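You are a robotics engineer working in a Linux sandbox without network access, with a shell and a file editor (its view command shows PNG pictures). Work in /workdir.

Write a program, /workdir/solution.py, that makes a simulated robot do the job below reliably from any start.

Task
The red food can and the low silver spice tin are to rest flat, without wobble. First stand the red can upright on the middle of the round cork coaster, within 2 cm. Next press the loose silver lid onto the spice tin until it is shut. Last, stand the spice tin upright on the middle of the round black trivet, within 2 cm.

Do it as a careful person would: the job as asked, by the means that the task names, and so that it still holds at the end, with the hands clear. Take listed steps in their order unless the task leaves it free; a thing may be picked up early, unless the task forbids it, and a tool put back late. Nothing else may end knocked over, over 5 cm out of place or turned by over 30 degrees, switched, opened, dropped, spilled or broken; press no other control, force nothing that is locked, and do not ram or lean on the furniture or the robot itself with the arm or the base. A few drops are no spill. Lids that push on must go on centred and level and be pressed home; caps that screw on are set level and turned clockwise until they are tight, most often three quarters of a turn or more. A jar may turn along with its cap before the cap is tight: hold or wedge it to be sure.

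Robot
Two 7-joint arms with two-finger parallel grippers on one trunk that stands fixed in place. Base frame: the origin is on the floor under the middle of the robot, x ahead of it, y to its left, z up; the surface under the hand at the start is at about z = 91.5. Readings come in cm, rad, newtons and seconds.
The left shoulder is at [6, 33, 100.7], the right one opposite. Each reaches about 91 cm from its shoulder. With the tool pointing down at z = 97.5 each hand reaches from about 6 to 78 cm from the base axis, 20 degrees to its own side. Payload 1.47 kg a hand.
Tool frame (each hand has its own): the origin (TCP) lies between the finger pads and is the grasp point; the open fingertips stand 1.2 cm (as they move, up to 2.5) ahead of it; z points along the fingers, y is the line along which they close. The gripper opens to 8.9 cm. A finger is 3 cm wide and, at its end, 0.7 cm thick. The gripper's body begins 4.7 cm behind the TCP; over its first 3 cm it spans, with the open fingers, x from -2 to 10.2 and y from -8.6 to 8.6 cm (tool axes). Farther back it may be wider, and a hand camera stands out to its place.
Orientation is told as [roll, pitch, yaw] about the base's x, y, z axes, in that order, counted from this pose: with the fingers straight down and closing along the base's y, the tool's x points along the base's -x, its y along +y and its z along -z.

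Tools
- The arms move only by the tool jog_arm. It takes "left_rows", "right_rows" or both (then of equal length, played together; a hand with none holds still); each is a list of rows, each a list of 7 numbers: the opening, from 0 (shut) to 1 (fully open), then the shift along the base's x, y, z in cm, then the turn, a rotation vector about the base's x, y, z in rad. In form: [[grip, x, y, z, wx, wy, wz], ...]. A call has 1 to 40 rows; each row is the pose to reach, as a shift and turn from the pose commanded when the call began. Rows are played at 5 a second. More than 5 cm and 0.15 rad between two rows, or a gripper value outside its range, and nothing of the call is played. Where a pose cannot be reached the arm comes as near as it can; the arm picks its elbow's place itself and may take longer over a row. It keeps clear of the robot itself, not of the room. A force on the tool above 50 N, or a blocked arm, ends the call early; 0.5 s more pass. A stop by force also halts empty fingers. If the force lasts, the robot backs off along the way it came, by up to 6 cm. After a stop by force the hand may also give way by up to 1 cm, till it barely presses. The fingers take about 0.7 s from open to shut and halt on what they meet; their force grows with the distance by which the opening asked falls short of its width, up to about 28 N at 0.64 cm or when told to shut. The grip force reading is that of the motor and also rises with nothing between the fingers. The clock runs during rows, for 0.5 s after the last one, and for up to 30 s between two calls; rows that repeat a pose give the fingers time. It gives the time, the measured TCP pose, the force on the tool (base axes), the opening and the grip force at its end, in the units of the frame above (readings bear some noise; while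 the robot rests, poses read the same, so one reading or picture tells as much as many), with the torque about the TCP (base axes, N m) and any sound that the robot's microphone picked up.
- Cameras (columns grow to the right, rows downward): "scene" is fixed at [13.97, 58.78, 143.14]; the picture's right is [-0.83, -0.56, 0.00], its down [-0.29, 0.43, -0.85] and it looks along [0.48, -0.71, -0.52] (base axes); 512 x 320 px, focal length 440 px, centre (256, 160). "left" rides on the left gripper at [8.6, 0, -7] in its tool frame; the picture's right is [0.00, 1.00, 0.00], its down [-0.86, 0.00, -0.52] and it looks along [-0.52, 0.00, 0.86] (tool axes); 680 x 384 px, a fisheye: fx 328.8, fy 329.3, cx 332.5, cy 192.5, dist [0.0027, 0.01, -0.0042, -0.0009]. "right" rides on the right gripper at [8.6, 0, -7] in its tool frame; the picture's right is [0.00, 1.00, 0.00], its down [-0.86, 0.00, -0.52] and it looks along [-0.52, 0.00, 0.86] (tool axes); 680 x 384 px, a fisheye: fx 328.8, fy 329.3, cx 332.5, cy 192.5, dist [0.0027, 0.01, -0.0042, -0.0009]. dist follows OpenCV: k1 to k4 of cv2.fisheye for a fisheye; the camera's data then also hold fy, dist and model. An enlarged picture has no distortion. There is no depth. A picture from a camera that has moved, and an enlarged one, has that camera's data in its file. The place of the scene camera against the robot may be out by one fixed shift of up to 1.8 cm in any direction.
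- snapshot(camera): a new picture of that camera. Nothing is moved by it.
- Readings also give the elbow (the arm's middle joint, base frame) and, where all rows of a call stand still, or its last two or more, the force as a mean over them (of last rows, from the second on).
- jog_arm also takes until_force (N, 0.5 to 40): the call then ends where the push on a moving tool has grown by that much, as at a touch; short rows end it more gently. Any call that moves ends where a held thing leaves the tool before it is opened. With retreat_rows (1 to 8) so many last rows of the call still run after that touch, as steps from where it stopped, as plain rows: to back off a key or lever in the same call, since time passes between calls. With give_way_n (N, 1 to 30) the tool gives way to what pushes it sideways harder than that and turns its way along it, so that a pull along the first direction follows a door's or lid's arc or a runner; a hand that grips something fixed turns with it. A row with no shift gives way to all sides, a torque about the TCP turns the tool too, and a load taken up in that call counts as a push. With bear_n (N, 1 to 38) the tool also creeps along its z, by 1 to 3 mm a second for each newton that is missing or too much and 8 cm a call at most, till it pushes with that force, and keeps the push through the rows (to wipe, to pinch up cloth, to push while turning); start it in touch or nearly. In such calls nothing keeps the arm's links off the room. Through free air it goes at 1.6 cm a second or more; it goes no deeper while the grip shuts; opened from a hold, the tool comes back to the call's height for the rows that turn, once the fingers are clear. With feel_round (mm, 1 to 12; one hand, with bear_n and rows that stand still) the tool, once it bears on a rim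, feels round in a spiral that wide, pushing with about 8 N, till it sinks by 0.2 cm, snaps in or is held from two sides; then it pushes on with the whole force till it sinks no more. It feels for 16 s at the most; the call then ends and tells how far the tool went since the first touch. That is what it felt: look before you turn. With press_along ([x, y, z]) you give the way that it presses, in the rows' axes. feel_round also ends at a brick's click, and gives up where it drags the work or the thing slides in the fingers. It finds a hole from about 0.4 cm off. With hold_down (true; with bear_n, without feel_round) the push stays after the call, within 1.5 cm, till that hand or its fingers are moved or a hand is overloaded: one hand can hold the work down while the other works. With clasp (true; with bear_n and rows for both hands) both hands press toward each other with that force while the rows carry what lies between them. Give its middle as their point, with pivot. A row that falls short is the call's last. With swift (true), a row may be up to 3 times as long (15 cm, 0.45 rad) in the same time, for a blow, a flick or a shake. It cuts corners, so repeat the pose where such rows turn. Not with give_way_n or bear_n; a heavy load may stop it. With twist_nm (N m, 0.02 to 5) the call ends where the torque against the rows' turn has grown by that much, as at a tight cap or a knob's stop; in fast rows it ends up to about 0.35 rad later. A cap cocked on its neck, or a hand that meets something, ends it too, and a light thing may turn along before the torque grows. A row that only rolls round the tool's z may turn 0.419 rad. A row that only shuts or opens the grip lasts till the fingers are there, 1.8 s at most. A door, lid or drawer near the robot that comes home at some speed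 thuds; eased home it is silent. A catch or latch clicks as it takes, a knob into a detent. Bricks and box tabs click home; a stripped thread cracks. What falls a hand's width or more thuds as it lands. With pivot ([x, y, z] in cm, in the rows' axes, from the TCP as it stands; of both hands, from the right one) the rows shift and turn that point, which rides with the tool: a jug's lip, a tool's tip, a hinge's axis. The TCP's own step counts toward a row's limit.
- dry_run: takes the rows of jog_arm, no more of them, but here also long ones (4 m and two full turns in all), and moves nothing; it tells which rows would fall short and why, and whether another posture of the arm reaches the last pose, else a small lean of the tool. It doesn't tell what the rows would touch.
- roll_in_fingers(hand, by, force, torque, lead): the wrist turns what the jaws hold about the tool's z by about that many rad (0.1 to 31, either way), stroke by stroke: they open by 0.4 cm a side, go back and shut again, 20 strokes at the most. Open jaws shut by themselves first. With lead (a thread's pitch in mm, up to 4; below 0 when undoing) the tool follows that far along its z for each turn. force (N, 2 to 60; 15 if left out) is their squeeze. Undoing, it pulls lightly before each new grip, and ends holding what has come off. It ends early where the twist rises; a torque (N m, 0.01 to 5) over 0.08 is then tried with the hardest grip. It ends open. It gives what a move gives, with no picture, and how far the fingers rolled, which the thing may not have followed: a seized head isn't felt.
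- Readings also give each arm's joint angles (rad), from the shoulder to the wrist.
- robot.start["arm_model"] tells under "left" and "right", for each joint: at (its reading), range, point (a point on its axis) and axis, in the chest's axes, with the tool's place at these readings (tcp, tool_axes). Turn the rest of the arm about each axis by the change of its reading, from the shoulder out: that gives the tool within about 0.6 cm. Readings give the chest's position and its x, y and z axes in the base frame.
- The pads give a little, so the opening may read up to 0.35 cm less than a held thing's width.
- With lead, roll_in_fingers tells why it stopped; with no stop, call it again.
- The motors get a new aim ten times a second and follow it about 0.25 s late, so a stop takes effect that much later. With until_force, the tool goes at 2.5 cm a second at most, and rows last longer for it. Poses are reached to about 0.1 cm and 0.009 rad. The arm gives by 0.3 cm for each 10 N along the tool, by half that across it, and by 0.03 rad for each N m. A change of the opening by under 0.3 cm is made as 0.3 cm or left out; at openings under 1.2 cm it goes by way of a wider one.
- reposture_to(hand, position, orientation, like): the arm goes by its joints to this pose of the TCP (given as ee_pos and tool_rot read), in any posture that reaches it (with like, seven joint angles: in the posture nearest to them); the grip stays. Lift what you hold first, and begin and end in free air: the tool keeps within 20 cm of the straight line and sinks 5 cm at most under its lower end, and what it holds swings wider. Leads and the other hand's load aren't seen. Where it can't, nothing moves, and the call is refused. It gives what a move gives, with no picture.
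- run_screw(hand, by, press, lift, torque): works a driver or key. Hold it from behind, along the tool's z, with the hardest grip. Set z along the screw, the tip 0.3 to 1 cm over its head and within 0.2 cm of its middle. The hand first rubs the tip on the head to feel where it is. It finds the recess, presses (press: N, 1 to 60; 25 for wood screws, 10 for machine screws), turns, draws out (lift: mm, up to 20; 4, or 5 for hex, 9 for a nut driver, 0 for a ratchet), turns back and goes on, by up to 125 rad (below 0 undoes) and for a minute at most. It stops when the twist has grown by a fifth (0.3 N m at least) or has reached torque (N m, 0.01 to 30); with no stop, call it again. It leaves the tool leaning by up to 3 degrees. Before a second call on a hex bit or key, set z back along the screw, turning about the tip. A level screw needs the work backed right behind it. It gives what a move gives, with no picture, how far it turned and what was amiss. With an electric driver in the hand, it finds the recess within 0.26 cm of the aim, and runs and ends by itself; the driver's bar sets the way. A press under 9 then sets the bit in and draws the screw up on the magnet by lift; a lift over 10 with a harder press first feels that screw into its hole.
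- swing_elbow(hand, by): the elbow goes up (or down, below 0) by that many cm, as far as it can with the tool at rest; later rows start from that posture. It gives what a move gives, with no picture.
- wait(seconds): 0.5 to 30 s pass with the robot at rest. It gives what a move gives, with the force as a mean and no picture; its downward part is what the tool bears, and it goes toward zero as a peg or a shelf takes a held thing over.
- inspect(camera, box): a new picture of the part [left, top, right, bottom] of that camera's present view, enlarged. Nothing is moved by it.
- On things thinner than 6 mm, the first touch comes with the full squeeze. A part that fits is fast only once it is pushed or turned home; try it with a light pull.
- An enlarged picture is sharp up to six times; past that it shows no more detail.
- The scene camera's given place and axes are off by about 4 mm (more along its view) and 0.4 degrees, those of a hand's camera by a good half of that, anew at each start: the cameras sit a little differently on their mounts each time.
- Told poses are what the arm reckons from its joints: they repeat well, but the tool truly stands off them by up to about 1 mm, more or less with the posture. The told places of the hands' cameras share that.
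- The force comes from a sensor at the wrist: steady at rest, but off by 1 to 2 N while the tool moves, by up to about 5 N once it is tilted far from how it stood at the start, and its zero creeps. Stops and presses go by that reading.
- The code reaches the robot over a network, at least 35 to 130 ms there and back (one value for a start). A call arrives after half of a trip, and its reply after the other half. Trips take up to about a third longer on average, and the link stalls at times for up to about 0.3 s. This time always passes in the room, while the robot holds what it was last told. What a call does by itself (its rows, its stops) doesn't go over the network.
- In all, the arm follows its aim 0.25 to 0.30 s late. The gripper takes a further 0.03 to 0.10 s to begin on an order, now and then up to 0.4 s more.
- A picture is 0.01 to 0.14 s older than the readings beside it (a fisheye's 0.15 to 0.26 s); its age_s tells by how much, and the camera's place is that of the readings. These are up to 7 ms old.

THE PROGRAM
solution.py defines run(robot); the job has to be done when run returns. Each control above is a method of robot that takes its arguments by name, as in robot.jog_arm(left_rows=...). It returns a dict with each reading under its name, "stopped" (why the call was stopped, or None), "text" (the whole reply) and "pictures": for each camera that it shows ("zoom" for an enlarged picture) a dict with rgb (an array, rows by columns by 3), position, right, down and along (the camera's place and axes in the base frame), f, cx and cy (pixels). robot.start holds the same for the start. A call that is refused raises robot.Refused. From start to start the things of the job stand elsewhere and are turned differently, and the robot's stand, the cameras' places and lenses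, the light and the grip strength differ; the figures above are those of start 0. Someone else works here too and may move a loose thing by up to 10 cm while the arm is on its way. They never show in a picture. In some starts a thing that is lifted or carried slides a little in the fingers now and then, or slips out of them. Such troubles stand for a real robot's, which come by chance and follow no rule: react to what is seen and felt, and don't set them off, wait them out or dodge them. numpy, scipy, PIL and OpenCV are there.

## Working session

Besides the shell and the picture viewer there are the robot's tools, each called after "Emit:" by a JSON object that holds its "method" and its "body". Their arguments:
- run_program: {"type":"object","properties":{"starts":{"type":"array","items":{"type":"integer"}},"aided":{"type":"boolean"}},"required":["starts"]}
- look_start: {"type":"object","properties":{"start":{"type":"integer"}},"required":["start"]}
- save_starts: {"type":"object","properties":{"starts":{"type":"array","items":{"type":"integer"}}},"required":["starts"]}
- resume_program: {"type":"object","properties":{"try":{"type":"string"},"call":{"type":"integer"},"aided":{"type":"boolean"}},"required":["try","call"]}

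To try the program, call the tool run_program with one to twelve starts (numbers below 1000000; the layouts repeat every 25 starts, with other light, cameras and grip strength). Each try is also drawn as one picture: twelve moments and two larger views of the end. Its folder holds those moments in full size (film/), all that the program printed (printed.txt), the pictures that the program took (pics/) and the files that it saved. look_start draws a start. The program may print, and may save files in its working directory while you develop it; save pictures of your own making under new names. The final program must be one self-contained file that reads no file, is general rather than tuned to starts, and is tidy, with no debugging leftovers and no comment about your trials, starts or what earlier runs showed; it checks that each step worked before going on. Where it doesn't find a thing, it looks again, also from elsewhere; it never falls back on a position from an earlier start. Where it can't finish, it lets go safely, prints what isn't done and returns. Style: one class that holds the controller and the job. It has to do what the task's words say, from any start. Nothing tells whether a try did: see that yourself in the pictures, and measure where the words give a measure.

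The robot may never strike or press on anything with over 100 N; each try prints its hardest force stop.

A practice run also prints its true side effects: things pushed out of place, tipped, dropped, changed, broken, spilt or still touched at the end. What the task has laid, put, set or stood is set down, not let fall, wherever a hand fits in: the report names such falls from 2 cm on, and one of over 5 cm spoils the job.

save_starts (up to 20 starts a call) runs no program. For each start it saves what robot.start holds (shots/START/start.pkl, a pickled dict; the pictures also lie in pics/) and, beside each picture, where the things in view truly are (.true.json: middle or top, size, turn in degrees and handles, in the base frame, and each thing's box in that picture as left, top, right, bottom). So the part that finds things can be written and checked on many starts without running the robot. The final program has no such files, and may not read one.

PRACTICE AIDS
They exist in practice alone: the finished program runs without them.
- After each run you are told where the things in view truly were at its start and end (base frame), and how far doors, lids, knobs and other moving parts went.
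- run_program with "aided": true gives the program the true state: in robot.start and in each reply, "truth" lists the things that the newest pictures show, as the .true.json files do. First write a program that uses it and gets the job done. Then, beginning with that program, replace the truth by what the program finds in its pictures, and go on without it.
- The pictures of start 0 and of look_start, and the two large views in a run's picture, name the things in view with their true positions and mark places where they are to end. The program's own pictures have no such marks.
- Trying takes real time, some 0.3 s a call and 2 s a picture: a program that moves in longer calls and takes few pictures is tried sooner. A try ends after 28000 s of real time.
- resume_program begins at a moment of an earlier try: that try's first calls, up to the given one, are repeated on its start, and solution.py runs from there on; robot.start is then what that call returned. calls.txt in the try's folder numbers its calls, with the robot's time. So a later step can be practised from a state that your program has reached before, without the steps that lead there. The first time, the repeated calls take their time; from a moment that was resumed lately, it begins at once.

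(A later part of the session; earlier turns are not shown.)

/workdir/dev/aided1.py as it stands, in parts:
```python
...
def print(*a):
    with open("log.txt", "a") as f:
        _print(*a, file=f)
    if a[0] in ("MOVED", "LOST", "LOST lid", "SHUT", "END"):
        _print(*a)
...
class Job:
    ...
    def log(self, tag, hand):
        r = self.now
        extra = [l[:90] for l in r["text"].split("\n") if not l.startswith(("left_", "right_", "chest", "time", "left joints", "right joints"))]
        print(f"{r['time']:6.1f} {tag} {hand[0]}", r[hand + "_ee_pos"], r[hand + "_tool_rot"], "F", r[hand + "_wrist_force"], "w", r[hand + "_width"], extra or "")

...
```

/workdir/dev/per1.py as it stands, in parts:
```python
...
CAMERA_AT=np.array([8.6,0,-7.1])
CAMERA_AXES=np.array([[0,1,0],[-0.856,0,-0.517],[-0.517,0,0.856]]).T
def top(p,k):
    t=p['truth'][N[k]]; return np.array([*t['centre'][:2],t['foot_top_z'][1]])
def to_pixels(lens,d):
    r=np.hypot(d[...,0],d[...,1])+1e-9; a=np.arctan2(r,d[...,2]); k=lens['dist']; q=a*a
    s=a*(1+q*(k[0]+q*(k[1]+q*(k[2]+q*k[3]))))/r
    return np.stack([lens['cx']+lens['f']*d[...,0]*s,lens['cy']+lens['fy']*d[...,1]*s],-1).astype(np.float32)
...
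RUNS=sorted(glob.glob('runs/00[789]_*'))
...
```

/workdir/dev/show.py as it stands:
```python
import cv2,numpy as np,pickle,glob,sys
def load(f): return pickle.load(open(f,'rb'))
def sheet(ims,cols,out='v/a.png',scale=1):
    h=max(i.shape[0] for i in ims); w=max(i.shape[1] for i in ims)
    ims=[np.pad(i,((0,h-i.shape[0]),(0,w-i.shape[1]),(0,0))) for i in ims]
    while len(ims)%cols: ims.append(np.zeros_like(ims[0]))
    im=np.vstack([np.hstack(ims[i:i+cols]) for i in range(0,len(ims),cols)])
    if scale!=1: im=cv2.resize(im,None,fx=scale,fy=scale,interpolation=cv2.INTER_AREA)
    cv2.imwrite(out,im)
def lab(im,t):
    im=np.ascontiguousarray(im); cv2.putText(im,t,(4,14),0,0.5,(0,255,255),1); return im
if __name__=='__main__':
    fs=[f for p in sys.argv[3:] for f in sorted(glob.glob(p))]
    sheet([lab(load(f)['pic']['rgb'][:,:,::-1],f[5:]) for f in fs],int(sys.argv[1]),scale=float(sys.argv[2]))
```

View /workdir/v/a.png

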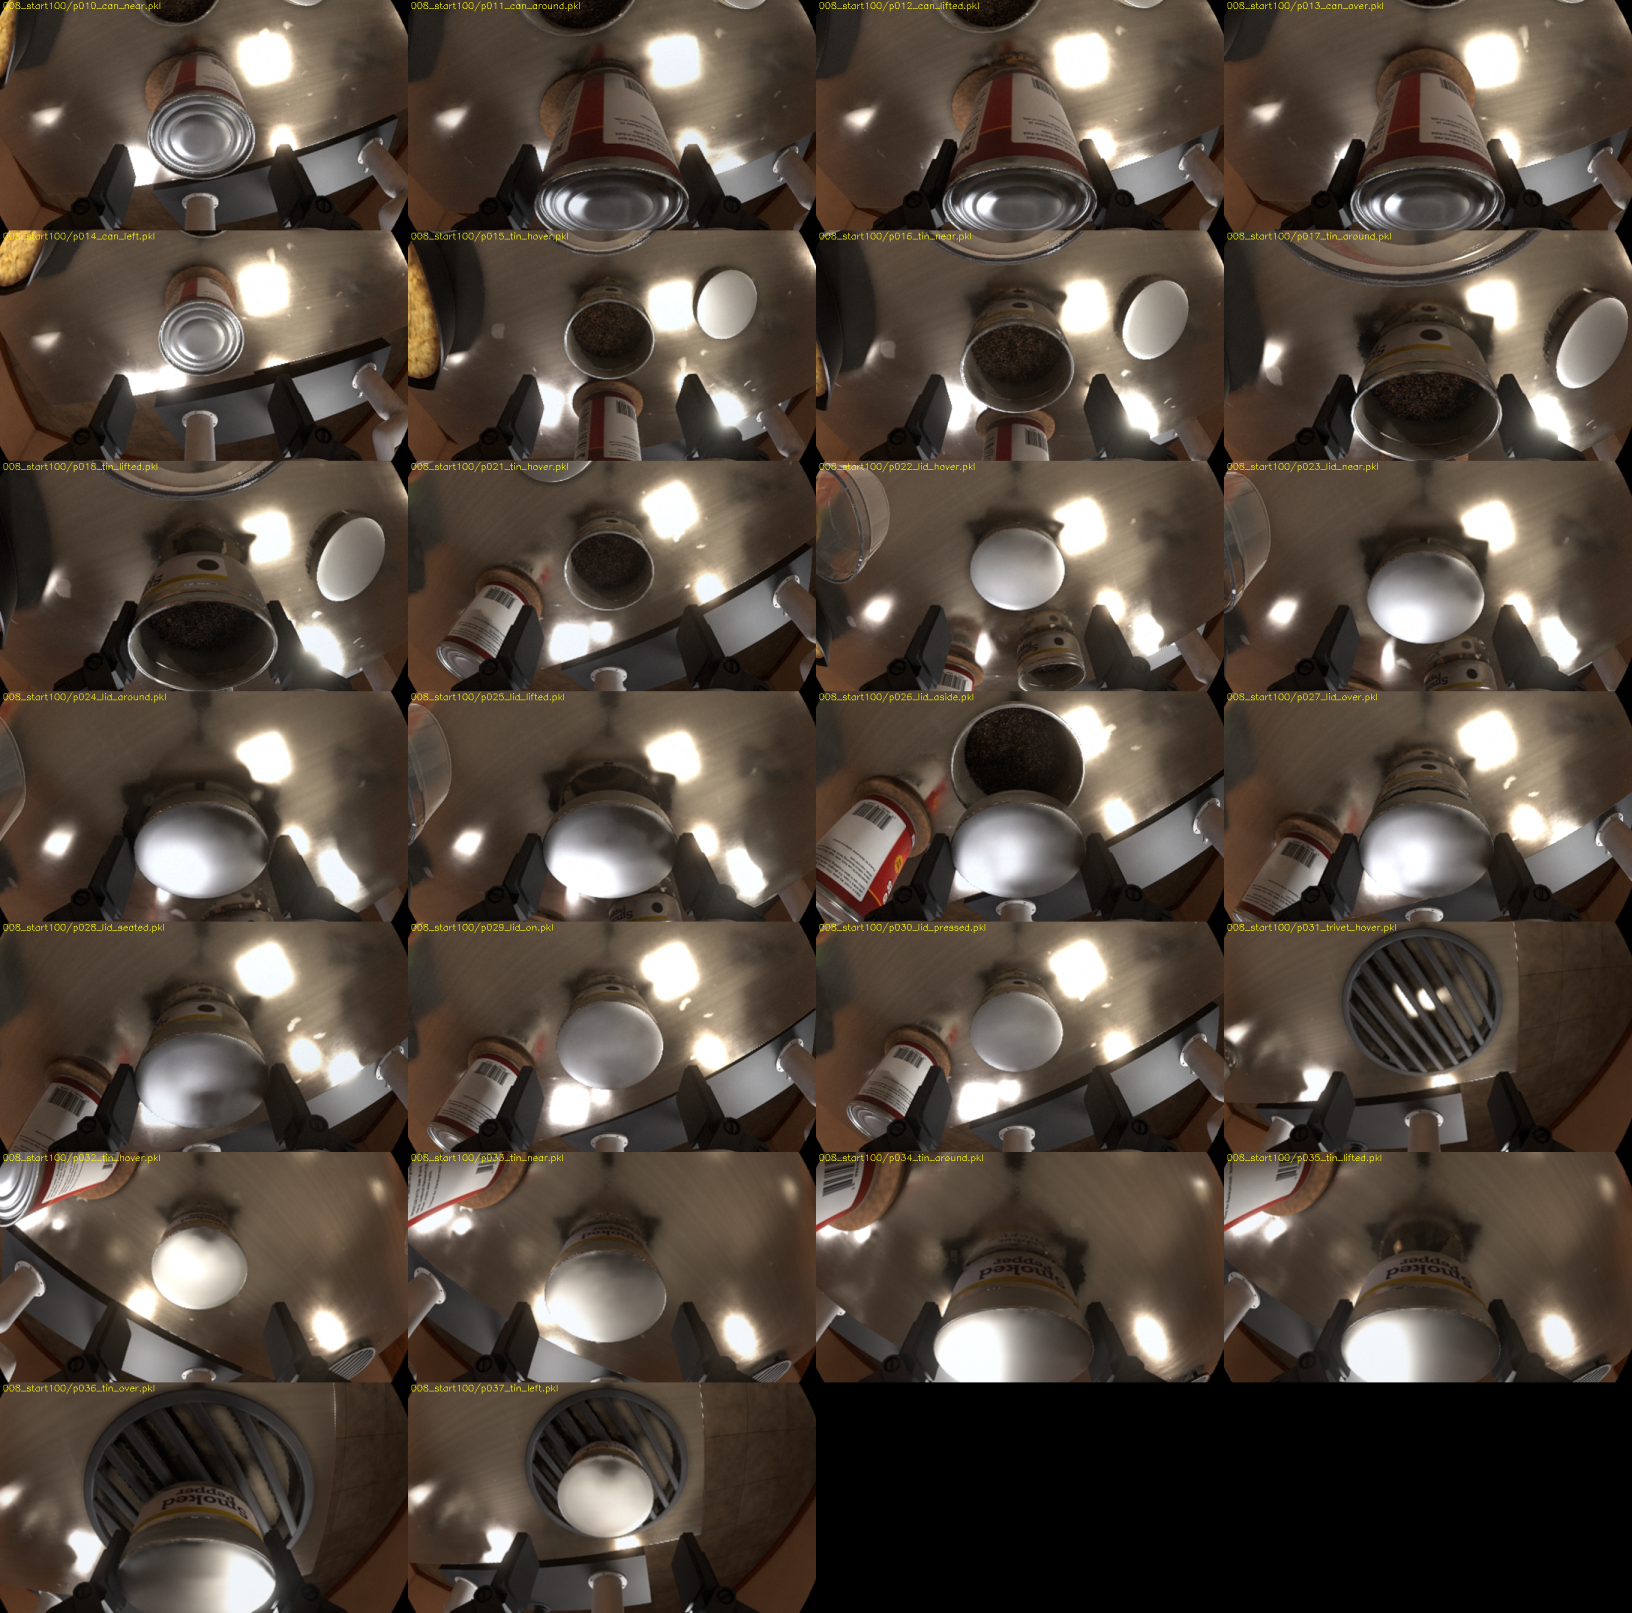

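```bash
cd /workdir && cat > dev/per2.py <<'EOF'
import cv2,numpy as np,pickle,glob
from types import SimpleNamespace
from scipy.spatial.transform import Rotation
from show import *
from per1 import N,top,to_pixels,CAMERA_AT,CAMERA_AXES,RUNS
OFF,CAL=pickle.load(open('dev/cal.pkl','rb'))
U,_,Vt=np.linalg.svd(CAMERA_AXES); CAMERA_AXES=U@Vt
def view_of(p,d,mount=None):
    pic=p['pic']; h=p['hand']; m=CAL[(d,h)] if mount is None else mount
    cam=np.c_[pic['right'],pic['down'],pic['along']]
    tool=cam@CAMERA_AXES.T
    tcp=np.array(p['read'][h+'_ee_pos'])
    v=SimpleNamespace(lens=pic,rgb=pic['rgb'],tool=tool,tcp=tcp,width=p['read'][h+'_width'],
        origin=tcp+tool@(CAMERA_AT+m[:3]),axes=cam@Rotation.from_rotvec(m[3:]).as_matrix())
    v.grey=np.log(v.rgb.astype(np.float32).mean(2)+12)
    return v
def pixels(v,P): return to_pixels(v.lens,(P-v.origin)@v.axes)
def files(d,tag): return sorted(glob.glob(f'{d}/p0*_{tag}.pkl'))
if __name__=='__main__':
    import sys
    tag,k=sys.argv[1:3]; ims=[]
    for d in RUNS[::2]:
        fs=files(d,tag)
        if not fs: continue
        p=load(fs[0]); v=view_of(p,d); c=top(p,k)
        if tag=='tin_hover': pass
        a=np.arctan2(*(v.origin-c)[1::-1])+np.linspace(-np.pi,np.pi,720); r=np.arange(3.2,4.7,0.0125)
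        P=c+r[:,None,None]*np.c_[np.cos(a),np.sin(a),0*a]
        im=cv2.remap(v.rgb[:,:,::-1],pixels(v,P),None,cv2.INTER_CUBIC)
        im=(255*(im/255.)**0.6).astype(np.uint8)
        for rr in(3.5,3.75,4.0,4.25): im[int(round((rr-3.2)/0.0125)),::24]=(0,255,0) if rr==4 else (0,0,255)
        ims.append(lab(im,d[-3:]))
    sheet(ims,2)
EOF
python3 dev/per2.py tin_hover tin; cp v/a.png v/b.png;  python3 dev/per2.py lid_near lid; python3 - <<'EOF'
import pickle
p=pickle.load(open('/workdir/runs/008_start100/p023_lid_near.pkl','rb'))
print({k:v for k,v in p['pic'].items() if k!='rgb'}); print(p['truth']['spice tin lid']); print(p['read']['text'])
EOF
```

```text
{'position': array([ 71.7 ,  -0.89, 102.61]), 'right': array([-0.4552, -0.8904,  0.0027]), 'down': array([-0.7613,  0.3908,  0.5174]), 'along': array([-0.4617,  0.2334, -0.8558]), 'f': 328.8, 'cx': 332.5, 'cy': 192.5, 'fy': 329.3, 'dist': array([ 0.0027,  0.01  , -0.0042, -0.0009]), 'model': 'fisheye', 'age_s': 0.24}
{'name': 'spice tin lid', 'centre': [64.0, 3.0, 92.1], 'size': [8.5, 8.3, 1.2], 'yaw': -90.0, 'tilt': 0, 'foot_top_z': [91.5, 92.7]}
time: 82.4
left_ee_pos: [64.04, 2.99, 95.5]
left_tool_rot: [0.002, -0.001, 2.669]
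left_wrist_force: [0.2, 0.1, 0.1]
left_wrist_torque: [0.0, 0.03, 0.01]
left_width: 8.89
left_gripper_force: 0.0
left_joint angles: [0.44, 0.689, 0.059, 1.1, -0.037, 1.354, 0.023]
left_elbow: [26.41, 23.1, 120.0]
right_ee_pos: [34.16, -43.29, 119.47]
right_tool_rot: [0.009, 0.0, 2.791]
right_wrist_force: [-0.2, -0.1, -0.1]
right_wrist_torque: [0.01, -0.02, 0.0]
right_width: 8.89
right_gripper_force: 0.0
right_joint angles: [0.091, -0.524, -0.265, 1.838, -0.143, 1.81, 0.176]
right_elbow: [-4.1, -35.3, 128.62]
left joints allow a turn about the tool's z of: [3.316, -3.316]
chest position: [0.0, -0.02, 100.7]
chest axes: [[1.0, 0.0, 0.0], [0.0, 1.0, 0.0], [0.0, 0.0, 1.0]]
```

View /workdir/v/b.png

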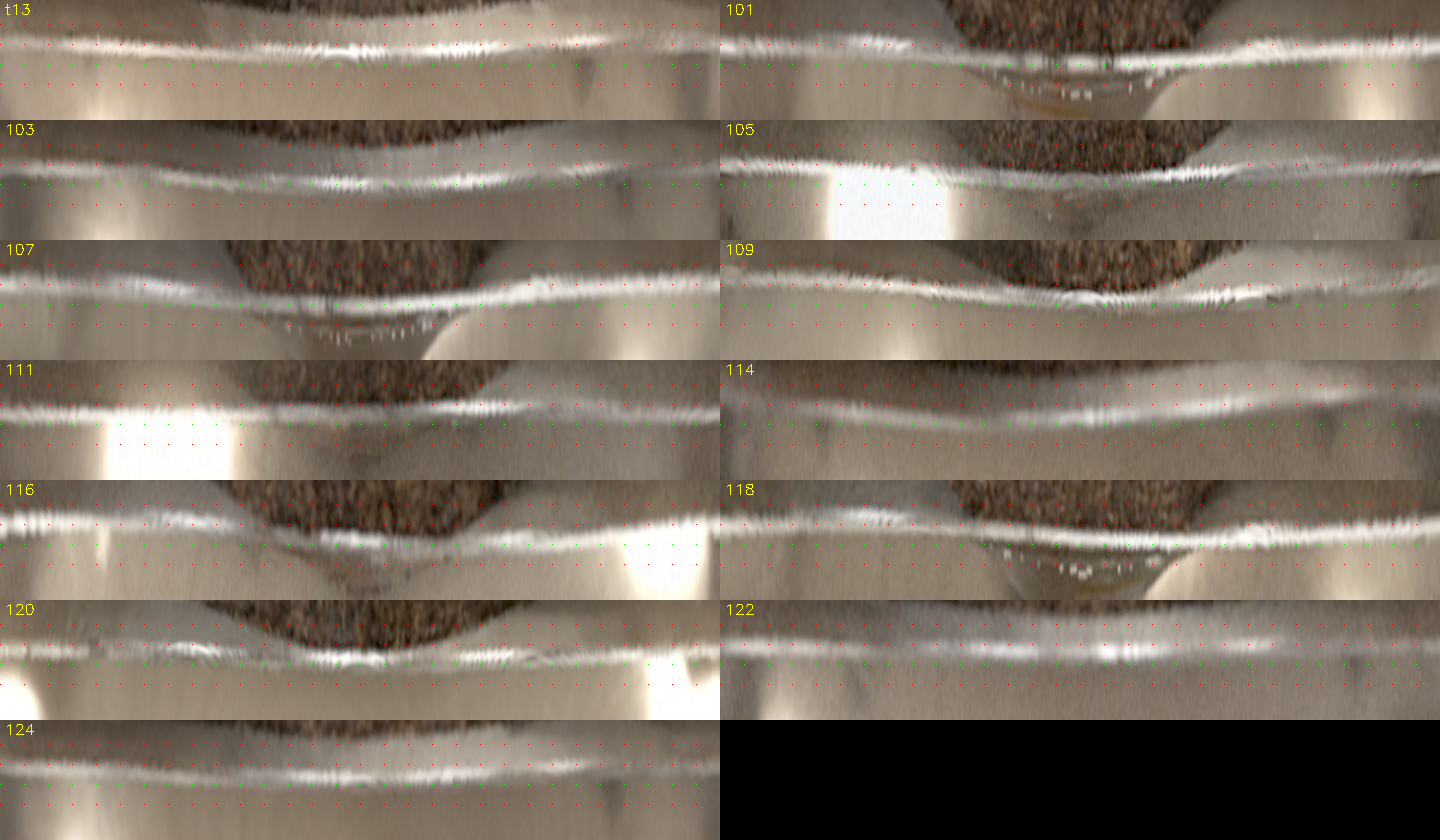

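View /workdir/v/a.png

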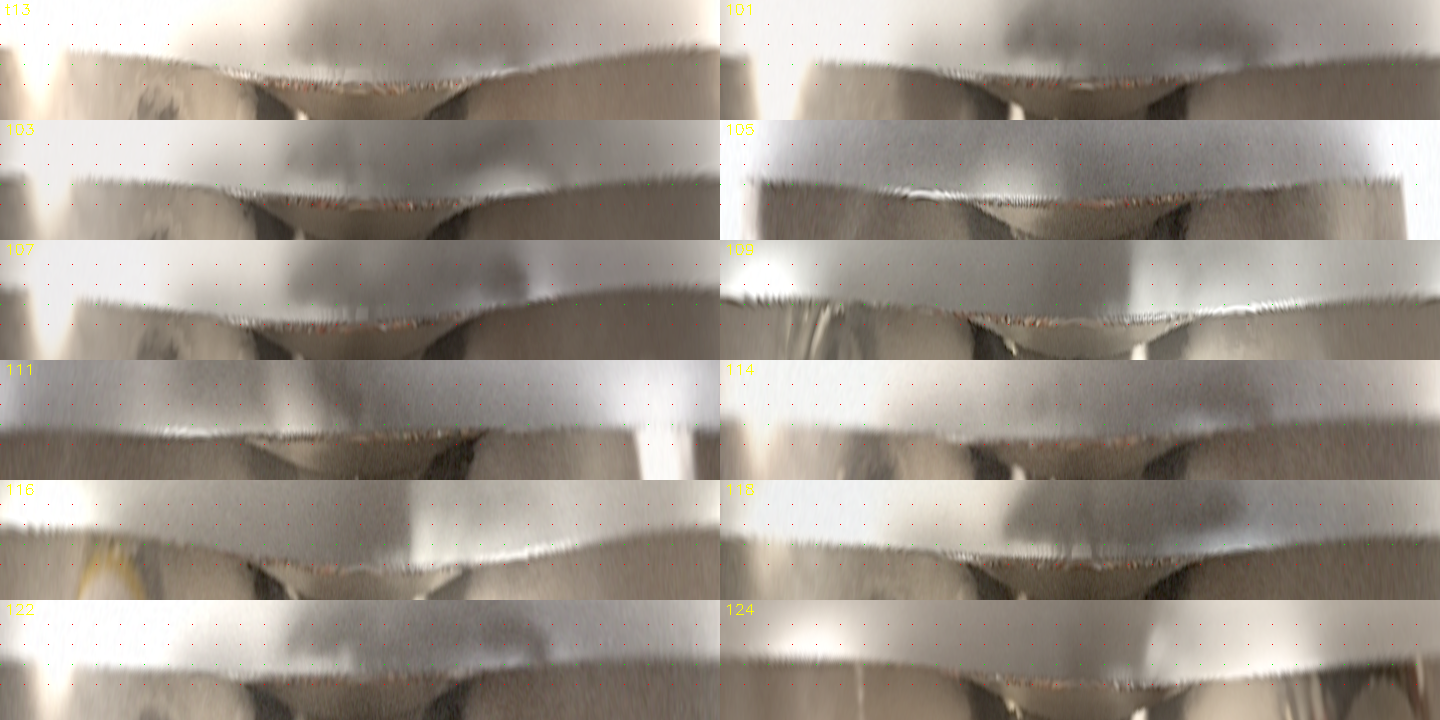

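```bash
cd /workdir && cat > dev/per3.py <<'EOF'
from per2 import *
from scipy.ndimage import gaussian_filter1d
from scipy.optimize import least_squares
RING={'tin':(3.85,'ridge'),'lid':(4.1,'fall'),'can':(3.7,'fall'),'trivet':(9,'rise'),'coaster':(5,'fall')}
def sample(img,uv): return cv2.remap(img,uv,None,cv2.INTER_LINEAR,borderMode=cv2.BORDER_REPLICATE)
def fit(v,c,k,reach=0.4,hide=None):
    r0,style=RING[k]; c=c.copy()
    a=np.arange(360)*np.pi/180; u=np.c_[np.cos(a),np.sin(a),0*a]
    A=np.c_[u[:,:2],np.ones(360)]
    dr=0
    for it in range(2):
        o=np.arange(-0.9,0.901,0.02)
        uv=pixels(v,c+(r0+dr+o)[:,None,None]*u)
        g=gaussian_filter1d(sample(v.grey,uv),1.5,axis=1,mode='wrap')
        m=len(o)//2
        ok=(uv[m,:,0]>3)&(uv[m,:,0]<676)&(uv[m,:,1]>3)&(uv[m,:,1]<380)
        if hide is not None: ok&=~hide(c+r0*u)
        if style=='ridge': R=-gaussian_filter1d(g,3.5,axis=0,order=2)*3.5**2*3
        else: R=gaussian_filter1d(g,2.5,axis=0,order=1)*2.5*2.5*(-1 if style=='fall' else 1)
        R=np.tanh(np.maximum(R,0)/0.3)*ok
        if it==0:
            s=np.arange(-reach,reach+0.01,0.04); S=np.stack(np.meshgrid(s,s,np.arange(-0.12,0.13,0.04)),-1).reshape(-1,3)
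            idx=np.clip(np.round(m+S@A[::3].T/0.02).astype(int),0,len(o)-1)
            sc=R[:,::3][idx,np.arange(120)].sum(1); x=S[sc.argmax()]
        else:
            w=slice(m-7,m+8); j=R[w].argmax(0); pk=o[w][j]; wt=R[w].max(0)*((j>0)&(j<14))
            x=least_squares(lambda x:wt*(A@x-pk)/0.03,np.zeros(3),loss='cauchy').x
            sup=((np.abs(A@x-pk)<0.06)&(wt>0.2)).sum()/360
        c[:2]+=x[:2]; dr+=x[2]
    return c,r0+dr,sup
if __name__=='__main__':
  rows=[]
  for tag,k in(('tin_hover','tin'),('tin_near','tin'),('lid_hover','lid'),('lid_near','lid'),('lid_around','lid'),('lid_lifted','lid'),('lid_aside','lid'),('lid_aside','tin'),('lid_pressed','lid'),('can_hover','can'),('can_spin','can'),('can_near','can')):
    E=[]
    for d in RUNS:
        for f in files(d,tag):
            p=load(f); v=view_of(p,d)
            if tag.startswith('tin') and abs(top(p,'lid')[2]-96.4)<0.3: continue
            t=top(p,k)
            hide=None
            if tag=='lid_aside' and k=='tin':
                L=top(p,'lid')-[0,0,1.2]
                def hide(P):
                    s=(L[2]-v.origin[2])/(P[:,2]-v.origin[2]); Q=v.origin+s[:,None]*(P-v.origin)
                    return np.hypot(*(Q-L)[:,:2].T)<4.5
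            c,r,sup=fit(v,t,k,hide=hide)
            yaw=np.arctan2(v.tool[1,0],v.tool[0,0]); e=c-t
            E.append([e[0]*np.cos(yaw)+e[1]*np.sin(yaw),e@v.tool[:,1],r,sup])
            rows.append((d,p['hand'],tag,k,*E[-1],p['read'][p['hand']+'_tool_rot'][1]))
    E=np.array(E); print(f'{tag:12s}{k:4s} n={len(E):3d} med',np.median(E,0).round(3),'std',E.std(0).round(3),'minsup',E[:,3].min().round(2))
  pickle.dump(rows,open('dev/rows.pkl','wb'))
EOF
time python3 dev/per3.py
```

```text
tin_hover   tin  n= 51 med [ 8.600e-02 -3.000e-03  3.866e+00  8.940e-01] std [0.048 0.06  0.028 0.043] minsup 0.82
tin_near    tin  n= 28 med [ 0.048 -0.012  3.866  0.853] std [0.058 0.067 0.032 0.057] minsup 0.73
lid_hover   lid  n= 23 med [0.155 0.012 4.056 0.939] std [0.07  0.044 0.031 0.051] minsup 0.82
lid_near    lid  n= 23 med [ 1.640e-01 -4.000e-03  4.062e+00  8.470e-01] std [0.052 0.046 0.027 0.047] minsup 0.73
lid_around  lid  n= 23 med [ 1.480e-01 -1.000e-03  4.083e+00  7.920e-01] std [0.063 0.048 0.032 0.056] minsup 0.73
lid_lifted  lid  n= 23 med [ 0.151 -0.     4.063  0.775] std [0.056 0.058 0.032 0.069] minsup 0.57
lid_aside   lid  n= 23 med [0.193 0.028 4.039 0.708] std [0.065 0.047 0.032 0.111] minsup 0.53
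lid_aside   tin  n= 23 med [0.096 0.032 3.854 0.633] std [0.037 0.063 0.029 0.052] minsup 0.49
lid_pressed lid  n= 23 med [ 0.129 -0.03   4.051  0.936] std [0.055 0.055 0.014 0.025] minsup 0.9
can_hover   can  n= 25 med [ 1.480e-01 -1.000e-03  3.739e+00  9.170e-01] std [0.047 0.045 0.018 0.039] minsup 0.85
can_spin    can  n= 50 med [ 0.186 -0.02   3.748  0.876] std [0.067 0.048 0.016 0.05 ] minsup 0.79
can_near    can  n= 25 med [0.142 0.017 3.745 0.825] std [0.046 0.034 0.022 0.076] minsup 0.65
real	0m7.598s
user	0m12.256s
sys	0m1.175s
```

```bash
cd /workdir && cat > dev/t1.py <<'EOF'
import pickle,numpy as np
np.set_printoptions(suppress=True,linewidth=150)
rows=pickle.load(open('dev/rows.pkl','rb'))
D={}
for d,h,tag,k,ex,ey,r,sup,lean in rows: D[(d,tag,k)]=np.array([ex,ey,r,sup,lean])
runs=sorted({r[0] for r in rows if r[2]=='lid_aside'})
for a,b in((('lid_aside','tin'),('lid_lifted','lid')),(('lid_aside','tin'),('lid_aside','lid')),(('lid_aside','tin'),('lid_near','lid')),(('tin_hover','tin'),('lid_near','lid')),(('tin_hover','tin'),('lid_hover','lid')),(('tin_hover','tin'),('lid_lifted','lid')),(('lid_aside','tin'),('tin_hover','tin')),(('lid_lifted','lid'),('lid_near','lid'))):
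    E=np.array([D[(d,*a)]-D[(d,*b)] for d in runs]); print(a,b,E.mean(0)[:3].round(3),E.std(0)[:3].round(3),np.abs(E-E.mean(0)).max(0)[:2].round(2))
E=np.array([r[4:] for r in rows if r[2]=='tin_hover'])
for l in (0,.2,.35,.5):
    q=E[np.abs(E[:,4]-l)<.05]
    if len(q): print(l,len(q),q.mean(0).round(3))
print(np.array([[D[(d,'lid_aside','lid')][0],D[(d,'lid_lifted','lid')][0],D[(d,'lid_near','lid')][0],D[(d,'lid_aside','lid')][2],D[(d,'lid_lifted','lid')][2],D[(d,'lid_near','lid')][2],D[(d,'lid_aside','lid')][3]] for d in runs]).round(2))
EOF
python3 dev/t1.py
```

```text
('lid_aside', 'tin') ('lid_lifted', 'lid') [-0.057  0.043 -0.206] [0.054 0.052 0.033] [0.15 0.14]
('lid_aside', 'tin') ('lid_aside', 'lid') [-0.093  0.019 -0.187] [0.063 0.051 0.04 ] [0.17 0.09]
('lid_aside', 'tin') ('lid_near', 'lid') [-0.076  0.041 -0.209] [0.056 0.049 0.03 ] [0.17 0.1 ]
('tin_hover', 'tin') ('lid_near', 'lid') [-0.084  0.005 -0.189] [0.044 0.052 0.022] [0.11 0.1 ]
('tin_hover', 'tin') ('lid_hover', 'lid') [-0.085  0.006 -0.187] [0.071 0.053 0.034] [0.15 0.15]
('tin_hover', 'tin') ('lid_lifted', 'lid') [-0.065  0.008 -0.186] [0.047 0.063 0.026] [0.11 0.13]
('lid_aside', 'tin') ('tin_hover', 'tin') [ 0.008  0.036 -0.02 ] [0.042 0.041 0.031] [0.16 0.1 ]
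('lid_lifted', 'lid') ('lid_near', 'lid') [-0.019 -0.003 -0.003] [0.049 0.043 0.023] [0.14 0.08]
0 35 [ 0.09  -0.014  3.87   0.877 -0.   ]
0.2 7 [ 0.079 -0.001  3.853  0.919  0.2  ]
0.35 3 [ 0.082 -0.078  3.836  0.914  0.35 ]
0.5 6 [0.084 0.041 3.831 0.963 0.501]
[[0.29 0.16 0.24 4.02 4.02 4.02 0.72]
 [0.28 0.31 0.27 4.   3.99 3.99 0.78]
 [0.29 0.15 0.16 4.06 4.03 4.05 0.88]
 [0.24 0.15 0.2  4.02 4.08 4.06 0.71]
 [0.11 0.08 0.16 4.04 4.09 4.05 0.67]
 [0.26 0.12 0.16 3.96 4.01 4.01 0.74]
 [0.19 0.18 0.16 4.02 4.07 4.08 0.7 ]
 [0.17 0.17 0.16 4.08 4.1  4.1  0.62]
 [0.24 0.06 0.22 4.04 4.05 4.03 0.53]
 [0.12 0.1  0.09 4.06 4.07 4.08 0.72]
 [0.18 0.23 0.16 4.   4.02 4.06 0.86]
 [0.11 0.22 0.18 4.06 4.07 4.08 0.94]
 [0.06 0.06 0.04 4.03 4.08 4.1  0.71]
 [0.22 0.17 0.24 4.01 4.06 4.05 0.64]
 [0.22 0.16 0.14 4.03 4.02 4.07 0.59]
 [0.21 0.15 0.17 4.06 4.1  4.08 0.62]
 [0.19 0.23 0.27 4.05 4.06 4.06 0.85]
 [0.1  0.14 0.15 4.12 4.13 4.08 0.86]
 [0.25 0.16 0.15 4.03 4.03 4.06 0.62]
 [0.18 0.12 0.18 4.04 4.08 4.07 0.73]
 [0.18 0.1  0.11 4.05 4.06 4.05 0.57]
 [0.19 0.14 0.17 4.05 4.07 4.07 0.56]
 [0.07 0.16 0.16 4.08 4.06 4.09 0.57]]
```

```bash
cd /workdir && cat > dev/per4.py <<'EOF'
from per2 import *
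from scipy.ndimage import maximum_filter
np.set_printoptions(suppress=True,linewidth=170)
TABLE=91.5
RING={'tin':(3.85,96.1),'lid':(4.07,92.7),'can':(3.7,103.3),'trivet':(8.9,93.3),'coaster':(5,92.3)}
FINGER=np.array([(x,y,z) for x in(-1.7,1.8) for y,z in((-0.1,1.4),(1.0,1.4),(1.3,-2.3),(3.0,-3),(-0.1,-2.5))])
def prepare(v):
    v.open=np.ones(v.grey.shape,np.uint8)
    for s in(-1,1):
        uv=pixels(v,v.tcp+((FINGER+[0,v.width/2,0])*[1,s,1])@v.tool.T)
        uv=np.vstack([uv,[[uv[:,0].min(),400],[uv[:,0].max(),400]]])
        cv2.fillConvexPoly(v.open,cv2.convexHull(uv.astype(np.int32)),0)
    v.open[[0,-1]]=0; v.open[:,[0,-1]]=0
    v.open=cv2.erode(v.open,np.ones((3,3),np.uint8))
    return v
def ring_map(v,r,z,xs,ys):
    cell=xs[1]-xs[0]
    P=np.stack([*np.meshgrid(xs,ys,indexing='ij'),np.full((len(xs),len(ys)),z)],-1)
    uv=pixels(v,P)
    g=cv2.remap(cv2.GaussianBlur(v.grey,(0,0),0.8),uv,None,cv2.INTER_LINEAR)
    d=P-v.origin; dist=np.linalg.norm(d,axis=-1)
    ok=cv2.remap(v.open,uv,None,cv2.INTER_NEAREST).astype(np.float32)*np.clip((v.lens['f']*-d[...,2]/dist**2-2)/4,0,1).astype(np.float32)
    gx,gy=cv2.Sobel(g,-1,0,1)/8,cv2.Sobel(g,-1,1,0)/8
    n=ok/(gx*gx+gy*gy+0.03**2)
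    k=np.arange(-int(r/cell)-3,int(r/cell)+4)*cell; kx,ky=np.meshgrid(k,k,indexing='ij'); kr=np.hypot(kx,ky)+1e-9
    band=np.exp(-0.5*((kr-r)/0.2)**2); band/=band.sum()
    f=lambda a,b:cv2.filter2D(a.astype(np.float32),-1,b.astype(np.float32),borderType=cv2.BORDER_CONSTANT)
    return f((gx*gx-gy*gy)*n,band*(kx*kx-ky*ky)/kr**2)+f(2*gx*gy*n,band*2*kx*ky/kr**2),f(ok,band)
def survey_views(d):
    fs=files(d,'start')+files(d,'survey'); ps=[load(f) for f in fs]
    return [prepare(view_of(p,d,CAL[(d,p['hand'])]-[0.14,0,0,0,0,0])) for p in ps],ps[-1]
if __name__=='__main__':
    xs,ys=np.arange(5,100,0.25),np.arange(-70,85,0.25)
    for d in RUNS:
        vs,p=survey_views(d); out=d[-3:]
        for k,(r,z) in RING.items():
            maps=[ring_map(v,r,z,xs,ys) for v in vs]
            W=sum(m[1] for m in maps)
            S=sum(m[0] for m in maps)/(W+0.7)
            i,j=np.nonzero((S==maximum_filter(S,13))&(S>0.1)); s=S[i,j]; t=top(p,k)
            e=np.hypot(xs[i]-t[0],ys[j]-t[1]); 
            good=s[e<1].max(initial=0); b=np.argmax(s*(e>1))
            out+=f" | {k[:3]} {good:.2f} {s[b]:.2f}{'!' if s[b]>good else ' '}({e[b]:3.0f}) w{W[int((t[0]-5)*4),int((t[1]+70)*4)]:.1f}"
        print(out)
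EOF
time python3 dev/per4.py
```

```text
t13 | tin 0.50 0.25 ( 32) w2.3 | lid 0.51 0.47 ( 15) w3.5 | can 0.47 0.25 ( 40) w3.1 | tri 0.57 0.26 ( 81) w2.9 | coa 0.39 0.35 ( 20) w2.8
100 | tin 0.48 0.26 ( 11) w3.0 | lid 0.49 0.37 ( 14) w3.0 | can 0.45 0.27 ( 48) w3.4 | tri 0.43 0.26 ( 91) w1.8 | coa 0.32 0.33!( 48) w3.2
101 | tin 0.58 0.29 ( 31) w3.8 | lid 0.59 0.48 ( 16) w3.4 | can 0.47 0.25 ( 52) w3.3 | tri 0.55 0.26 ( 40) w2.3 | coa 0.46 0.38 ( 21) w3.1
102 | tin 0.55 0.27 ( 16) w2.7 | lid 0.54 0.47 ( 14) w3.7 | can 0.36 0.25 ( 17) w1.4 | tri 0.61 0.30 ( 46) w3.6 | coa 0.40 0.37 ( 20) w2.1
103 | tin 0.47 0.25 (  3) w2.5 | lid 0.50 0.46 ( 16) w2.9 | can 0.46 0.27 ( 25) w2.3 | tri 0.53 0.25 ( 78) w2.9 | coa 0.35 0.33 ( 21) w2.3
104 | tin 0.48 0.26 ( 21) w3.0 | lid 0.49 0.33 ( 11) w3.6 | can 0.42 0.26 ( 40) w3.1 | tri 0.46 0.26 ( 92) w1.9 | coa 0.39 0.32 ( 21) w2.9
105 | tin 0.55 0.27 ( 17) w2.6 | lid 0.52 0.52!( 12) w2.9 | can 0.37 0.25 ( 25) w1.0 | tri 0.59 0.31 ( 53) w2.6 | coa 0.35 0.37!( 31) w1.7
106 | tin 0.53 0.26 ( 15) w2.6 | lid 0.52 0.42 ( 12) w3.6 | can 0.37 0.26 ( 25) w1.8 | tri 0.60 0.31 ( 44) w3.2 | coa 0.38 0.35 ( 21) w2.1
107 | tin 0.56 0.24 ( 28) w3.5 | lid 0.48 0.51!( 16) w3.3 | can 0.47 0.26 ( 24) w3.0 | tri 0.53 0.27 ( 89) w2.3 | coa 0.39 0.34 ( 21) w2.6
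108 | tin 0.37 0.40!( 10) w0.7 | lid 0.49 0.34 ( 27) w1.4 | can 0.35 0.32 ( 45) w0.6 | tri 0.49 0.23 ( 54) w2.6 | coa 0.22 0.34!( 38) w1.0
109 | tin 0.40 0.28 ( 31) w2.7 | lid 0.54 0.36 ( 16) w3.5 | can 0.50 0.26 ( 52) w3.6 | tri 0.58 0.26 ( 78) w2.6 | coa 0.43 0.39 ( 21) w3.3
110 | tin 0.57 0.30 ( 21) w3.3 | lid 0.65 0.48 ( 16) w4.4 | can 0.48 0.32 ( 54) w2.7 | tri 0.60 0.36 ( 46) w3.7 | coa 0.31 0.38!( 20) w2.9
111 | tin 0.57 0.30 ( 18) w2.9 | lid 0.52 0.53!( 12) w3.7 | can 0.34 0.25 ( 38) w1.3 | tri 0.57 0.30 ( 46) w2.8 | coa 0.39 0.36 ( 32) w2.0
112 | tin 0.57 0.26 ( 33) w3.2 | lid 0.52 0.47 ( 11) w3.6 | can 0.42 0.26 ( 40) w2.8 | tri 0.51 0.28 ( 43) w2.3 | coa 0.37 0.36 ( 21) w2.6
114 | tin 0.46 0.27 ( 60) w1.9 | lid 0.52 0.47 ( 14) w2.7 | can 0.44 0.26 ( 24) w2.0 | tri 0.56 0.24 ( 81) w2.5 | coa 0.40 0.35 ( 20) w2.1
115 | tin 0.58 0.29 ( 31) w3.3 | lid 0.55 0.45 ( 11) w3.7 | can 0.42 0.28 ( 22) w2.6 | tri 0.57 0.28 ( 49) w2.6 | coa 0.38 0.36 ( 29) w2.6
116 | tin 0.54 0.28 ( 31) w2.9 | lid 0.57 0.45 ( 14) w3.6 | can 0.49 0.26 ( 49) w3.6 | tri 0.53 0.25 ( 43) w2.4 | coa 0.44 0.35 ( 20) w3.3
117 | tin 0.56 0.32 ( 35) w2.8 | lid 0.59 0.42 ( 18) w4.0 | can 0.52 0.26 ( 51) w3.8 | tri 0.60 0.26 ( 49) w3.5 | coa 0.46 0.39 ( 20) w3.5
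118 | tin 0.54 0.27 ( 26) w3.4 | lid 0.50 0.44 ( 14) w2.7 | can 0.41 0.27 ( 25) w2.0 | tri 0.44 0.25 ( 94) w1.9 | coa 0.32 0.32!( 21) w2.2
119 | tin 0.55 0.28 ( 22) w2.7 | lid 0.55 0.47 ( 16) w3.0 | can 0.38 0.25 ( 25) w0.9 | tri 0.59 0.31 ( 51) w2.4 | coa 0.36 0.37!( 21) w1.6
120 | tin 0.55 0.27 (  3) w2.8 | lid 0.54 0.47 ( 12) w3.5 | can 0.48 0.24 ( 48) w3.6 | tri 0.55 0.26 ( 86) w2.3 | coa 0.44 0.33 ( 20) w3.4
121 | tin 0.52 0.26 ( 68) w3.1 | lid 0.53 0.45 ( 11) w2.7 | can 0.48 0.26 ( 48) w2.6 | tri 0.52 0.25 ( 58) w2.8 | coa 0.38 0.33 ( 20) w2.7
122 | tin 0.45 0.25 ( 29) w2.2 | lid 0.48 0.46 ( 13) w3.2 | can 0.43 0.29 ( 57) w2.9 | tri 0.50 0.26 ( 89) w2.2 | coa 0.36 0.33 ( 21) w2.7
123 | tin 0.51 0.25 ( 20) w2.5 | lid 0.53 0.38 ( 16) w3.2 | can 0.45 0.25 ( 40) w2.8 | tri 0.57 0.26 ( 76) w3.3 | coa 0.37 0.36 ( 20) w2.6
124 | tin 0.48 0.28 ( 20) w2.4 | lid 0.51 0.44 ( 17) w3.2 | can 0.40 0.27 ( 24) w2.2 | tri 0.58 0.26 ( 66) w3.7 | coa 0.40 0.34 ( 20) w2.0
real	0m41.230s
user	0m38.936s
sys	0m1.739s
```

```bash
cd /workdir && cat > dev/per5.py <<'EOF'
from per4 import *
def disc(r0,r1,n=300):
    k=np.arange(n); r=np.sqrt(r0**2+(r1**2-r0**2)*(k+.5)/n); return np.c_[r*np.cos(2.39996*k),r*np.sin(2.39996*k),0*k]
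def colours(v,P):
    uv=pixels(v,P)[None]; ok=cv2.remap(v.open,uv,None,cv2.INTER_NEAREST)[0]>0
    return np.log(cv2.remap(v.rgb,uv,None,cv2.INTER_LINEAR)[0]+12.),ok
def feats(v,k,c):
    r=RING[k][0]
    base=np.median(np.log(v.rgb[::8,::8].reshape(-1,3)+12.),0)
    D=disc(0,0.85*r); L,ok=colours(v,c+D)
    if ok.mean()<0.6: return None
    O,ok2=colours(v,c+disc(r+1,r+5)); 
    L=L[ok]; around=np.median(O[ok2],0)
    h=0.15
    g=lambda e:(colours(v,c+D+e)[0]-colours(v,c+D-e)[0]).mean(1)[ok]
    G=g([h,0,0])+1j*g([0,h,0]); w=G*G/(abs(G)**2+0.05**2)
    th=np.exp(-2j*np.arctan2(D[ok,1],D[ok,0]))
    rel=L-around
    a=np.arctan2(*(v.origin-c)[1::-1])+np.linspace(-1,1,20)
    S=np.array([c+[3.75*np.cos(x),3.75*np.sin(x),-z] for x in a for z in np.linspace(1,10,10)])
    SL,ok3=colours(v,S); SL=SL[ok3]-around
    red=((SL[:,0]-SL[:,1])>0.45).mean() if ok3.any() else 0
    return dict(dark=(rel.mean(1)<-0.3).mean(),bright=np.median(rel.mean(1)),warm=np.median(rel[:,0]-rel[:,2]),cork=((rel[:,0]-rel[:,2]>0.15)&(rel[:,0]-rel[:,1]<0.45)).mean(),
        tex=np.median(abs(G)),busy=abs(w).mean(),bars=abs(w.mean()),rings=(w*th).real.mean(),red=red)
if __name__=='__main__':
    xs,ys=np.arange(5,100,0.25),np.arange(-70,85,0.25); rec=[]
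    for d in RUNS:
        vs,p=survey_views(d)
        groups=[('survey',vs,p)]
        for tag in('can_hover','tin_hover','lid_hover','trivet_hover','can_left'):
            for f in files(d,tag)[:1]:
                q=load(f); groups.append((tag,[prepare(view_of(q,d,CAL[(d,q['hand'])]-[0.14,0,0,0,0,0]))],q))
        for tag,vs,p in groups:
          if tag!='survey':
              c=vs[0].tcp; xs,ys=np.arange(c[0]-22,c[0]+22,.25),np.arange(c[1]-22,c[1]+22,.25)
          else: xs,ys=np.arange(5,100,0.25),np.arange(-70,85,0.25)
          for k,(r,z) in RING.items():
            maps=[ring_map(v,r,z,xs,ys) for v in vs]
            W=sum(m[1] for m in maps); S=sum(m[0] for m in maps)/(W+0.7)
            i,j=np.nonzero((S==maximum_filter(S,13))&(S>0.1)); o=np.argsort(-S[i,j])[:5]; t=top(p,k)
            for a,b in zip(i[o],j[o]):
                c=np.array([xs[a],ys[b],z]); F=[(feats(v,k,c),m[1][a,b]) for v,m in zip(vs,maps) if m[1][a,b]>0.1]; F=[f for f in F if f[0]]
                if not F: continue
                near=min(N,key=lambda n:np.hypot(*(top(p,n)-c)[:2])); 
                rec.append(dict(d=d,tag=tag,k=k,c=c,true=np.hypot(*(c-t)[:2])<1 and abs(t[2]-z)<1,near=near if np.hypot(*(top(p,near)-c)[:2])<6 else '-',S=S[a,b],W=W[a,b],**{n:np.average([f[0][n] for f in F],weights=[f[1] for f in F]) for n in F[0][0]}))
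    pickle.dump(rec,open('dev/rec.pkl','wb'))
EOF
time python3 dev/per5.py; cat > dev/t2.py <<'EOF'
import pickle,numpy as np
rec=pickle.load(open('dev/rec.pkl','rb'))
names='S dark bright warm cork tex busy bars rings red'.split()
for k in('tin','lid','can','trivet','coaster'):
  print(k,' '*14,''.join(f'{n:>17s}' for n in names))
  for sv in(True,False):
    for tr in(True,False):
        q=[r for r in rec if r['k']==k and (r['tag']=='survey')==sv and r['true']==tr and (tr or r['S']>(0.22 if sv else 0.17)) and (sv or not tr or r['W']>0.7)]
        if q: print('  ','surv' if sv else 'near','T' if tr else 'F',f'{len(q):4d}',' '*6,''.join('{:6.2f}{:5.2f}{:5.2f} '.format(*np.percentile([r[n] for r in q],[0,50,100])) for n in names))
EOF
python3 dev/t2.py
```

```text
tin                                S             dark           bright             warm             cork              tex             busy             bars            rings              red
   surv T   25          0.37 0.54 0.58   0.02 0.51 0.77  -0.73-0.35 0.47  -0.31-0.02 0.10   0.00 0.27 0.47   0.06 0.13 0.19   0.54 0.76 0.84   0.08 0.14 0.20  -0.05 0.04 0.14   0.00 0.00 0.04 
   surv F   88          0.22 0.24 0.40   0.00 0.04 1.00  -0.68 0.11 0.72  -0.42-0.08 1.23   0.00 0.07 0.66   0.02 0.08 0.20   0.16 0.65 0.81   0.03 0.12 0.41  -0.09 0.05 0.21   0.00 0.00 0.41 
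   near T   32          0.39 0.44 0.48   0.72 0.98 1.00  -1.19-0.98-0.50  -0.02 0.10 0.17   0.00 0.32 0.62   0.08 0.20 0.30   0.67 0.88 0.93   0.01 0.06 0.16   0.05 0.16 0.27   0.00 0.00 0.00 
   near F  427          0.17 0.25 0.46   0.00 0.00 1.00  -0.91 0.36 1.24  -0.40-0.17 0.88   0.00 0.00 1.00   0.00 0.06 0.48   0.07 0.52 0.96   0.01 0.12 0.78  -0.20 0.12 0.39   0.00 0.00 0.95 
lid                                S             dark           bright             warm             cork              tex             busy             bars            rings              red
   surv T   25          0.48 0.52 0.65   0.00 0.00 0.00   0.07 0.10 0.24  -0.15-0.13-0.12   0.00 0.00 0.00   0.01 0.02 0.03   0.09 0.16 0.31   0.01 0.03 0.10   0.00 0.02 0.04   0.00 0.00 0.00 
   surv F  100          0.23 0.31 0.53   0.00 0.01 0.70  -0.68 0.08 0.79  -0.37-0.04 0.36   0.00 0.07 0.75   0.03 0.11 0.20   0.37 0.70 0.86   0.04 0.08 0.55  -0.05 0.05 0.16   0.00 0.00 0.17 
   near T   36          0.36 0.46 0.52   0.00 0.00 0.00   0.23 0.49 1.16  -0.35-0.22-0.16   0.00 0.00 0.00   0.00 0.03 0.05   0.15 0.35 0.48   0.02 0.13 0.24  -0.00 0.08 0.18   0.00 0.00 0.00 
   near F  441          0.17 0.26 0.56   0.00 0.00 1.00  -1.26 0.27 1.20  -0.41-0.11 0.45   0.00 0.00 1.00   0.00 0.05 0.40   0.02 0.49 0.93   0.00 0.09 0.73  -0.21 0.07 0.38   0.00 0.00 0.01 
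can                                S             dark           bright             warm             cork              tex             busy             bars            rings              red
   surv T   25          0.34 0.44 0.52   0.00 0.00 0.01   0.20 0.30 0.37  -0.37-0.26-0.21   0.00 0.00 0.00   0.04 0.08 0.12   0.45 0.58 0.68   0.05 0.08 0.14   0.29 0.34 0.44   0.17 0.30 0.43 
   surv F   74          0.22 0.24 0.32   0.00 0.01 0.98  -0.89 0.19 1.04  -0.38-0.14 1.02   0.00 0.02 0.57   0.02 0.09 0.16   0.21 0.63 0.82   0.03 0.11 0.37  -0.07 0.05 0.22   0.00 0.00 0.28 
   near T   50          0.27 0.32 0.42   0.00 0.00 0.01   0.26 0.44 0.89  -0.29-0.21-0.12   0.00 0.00 0.00   0.13 0.19 0.23   0.66 0.79 0.83   0.00 0.04 0.12   0.39 0.48 0.54   0.00 0.02 0.12 
   near F  281          0.17 0.21 0.32   0.00 0.00 1.00  -0.86 0.20 1.30  -0.45-0.06 1.07   0.00 0.00 1.00   0.01 0.06 0.95   0.19 0.55 0.98   0.01 0.19 0.79  -0.22 0.03 0.34   0.00 0.00 0.33 
trivet                                S             dark           bright             warm             cork              tex             busy             bars            rings              red
   surv T   25          0.43 0.56 0.61   0.64 0.76 0.90  -0.70-0.51-0.41  -0.23-0.16-0.12   0.00 0.00 0.00   0.12 0.16 0.24   0.73 0.80 0.89   0.44 0.54 0.66  -0.08 0.02 0.07   0.00 0.00 0.00 
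   surv F   40          0.22 0.26 0.36   0.00 0.01 0.98  -0.54 0.61 0.74  -0.14 0.31 0.43   0.00 0.88 0.99   0.05 0.08 0.11   0.46 0.66 0.75   0.07 0.13 0.20  -0.01 0.03 0.08   0.00 0.00 0.00 
   near T   23          0.37 0.42 0.47   0.43 0.54 0.65  -0.46-0.36-0.17  -0.15-0.09-0.08   0.00 0.00 0.02   0.17 0.24 0.35   0.81 0.86 0.92   0.38 0.52 0.63  -0.03 0.02 0.13   0.00 0.00 0.00 
   near F  162          0.17 0.18 0.32   0.00 0.06 0.98  -1.07 0.37 0.91  -0.48-0.18 0.91   0.00 0.06 0.81   0.01 0.08 0.38   0.13 0.60 0.91   0.00 0.07 0.71  -0.22 0.01 0.24   0.00 0.00 0.75 
coaster                                S             dark           bright             warm             cork              tex             busy             bars            rings              red
   surv T   25          0.22 0.38 0.46   0.01 0.02 0.21  -0.04 0.30 0.38  -0.03 0.07 0.29   0.16 0.24 0.54   0.08 0.10 0.14   0.63 0.68 0.74   0.07 0.20 0.26  -0.06 0.05 0.19   0.00 0.12 0.16 
   surv F   99          0.24 0.30 0.39   0.00 0.01 0.74  -0.66 0.07 0.77  -0.37-0.09 0.94   0.00 0.02 0.77   0.02 0.07 0.20   0.23 0.63 0.84   0.02 0.06 0.56  -0.05 0.11 0.19   0.00 0.00 0.62 
   near T   11          0.19 0.21 0.30   0.47 0.61 1.00  -0.85-0.41-0.27   0.07 0.14 0.18   0.29 0.42 0.50   0.09 0.15 0.17   0.67 0.78 0.82   0.06 0.24 0.27  -0.03 0.07 0.16   0.00 0.00 0.00 
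   near F  445          0.17 0.24 0.51   0.00 0.01 1.00  -1.17 0.30 1.22  -0.44-0.17 1.16   0.00 0.00 1.00   0.00 0.05 0.35   0.10 0.49 0.93   0.00 0.09 0.74  -0.16 0.09 0.39   0.00 0.00 0.30 
real	0m58.920s
user	0m55.869s
sys	0m2.625s
```

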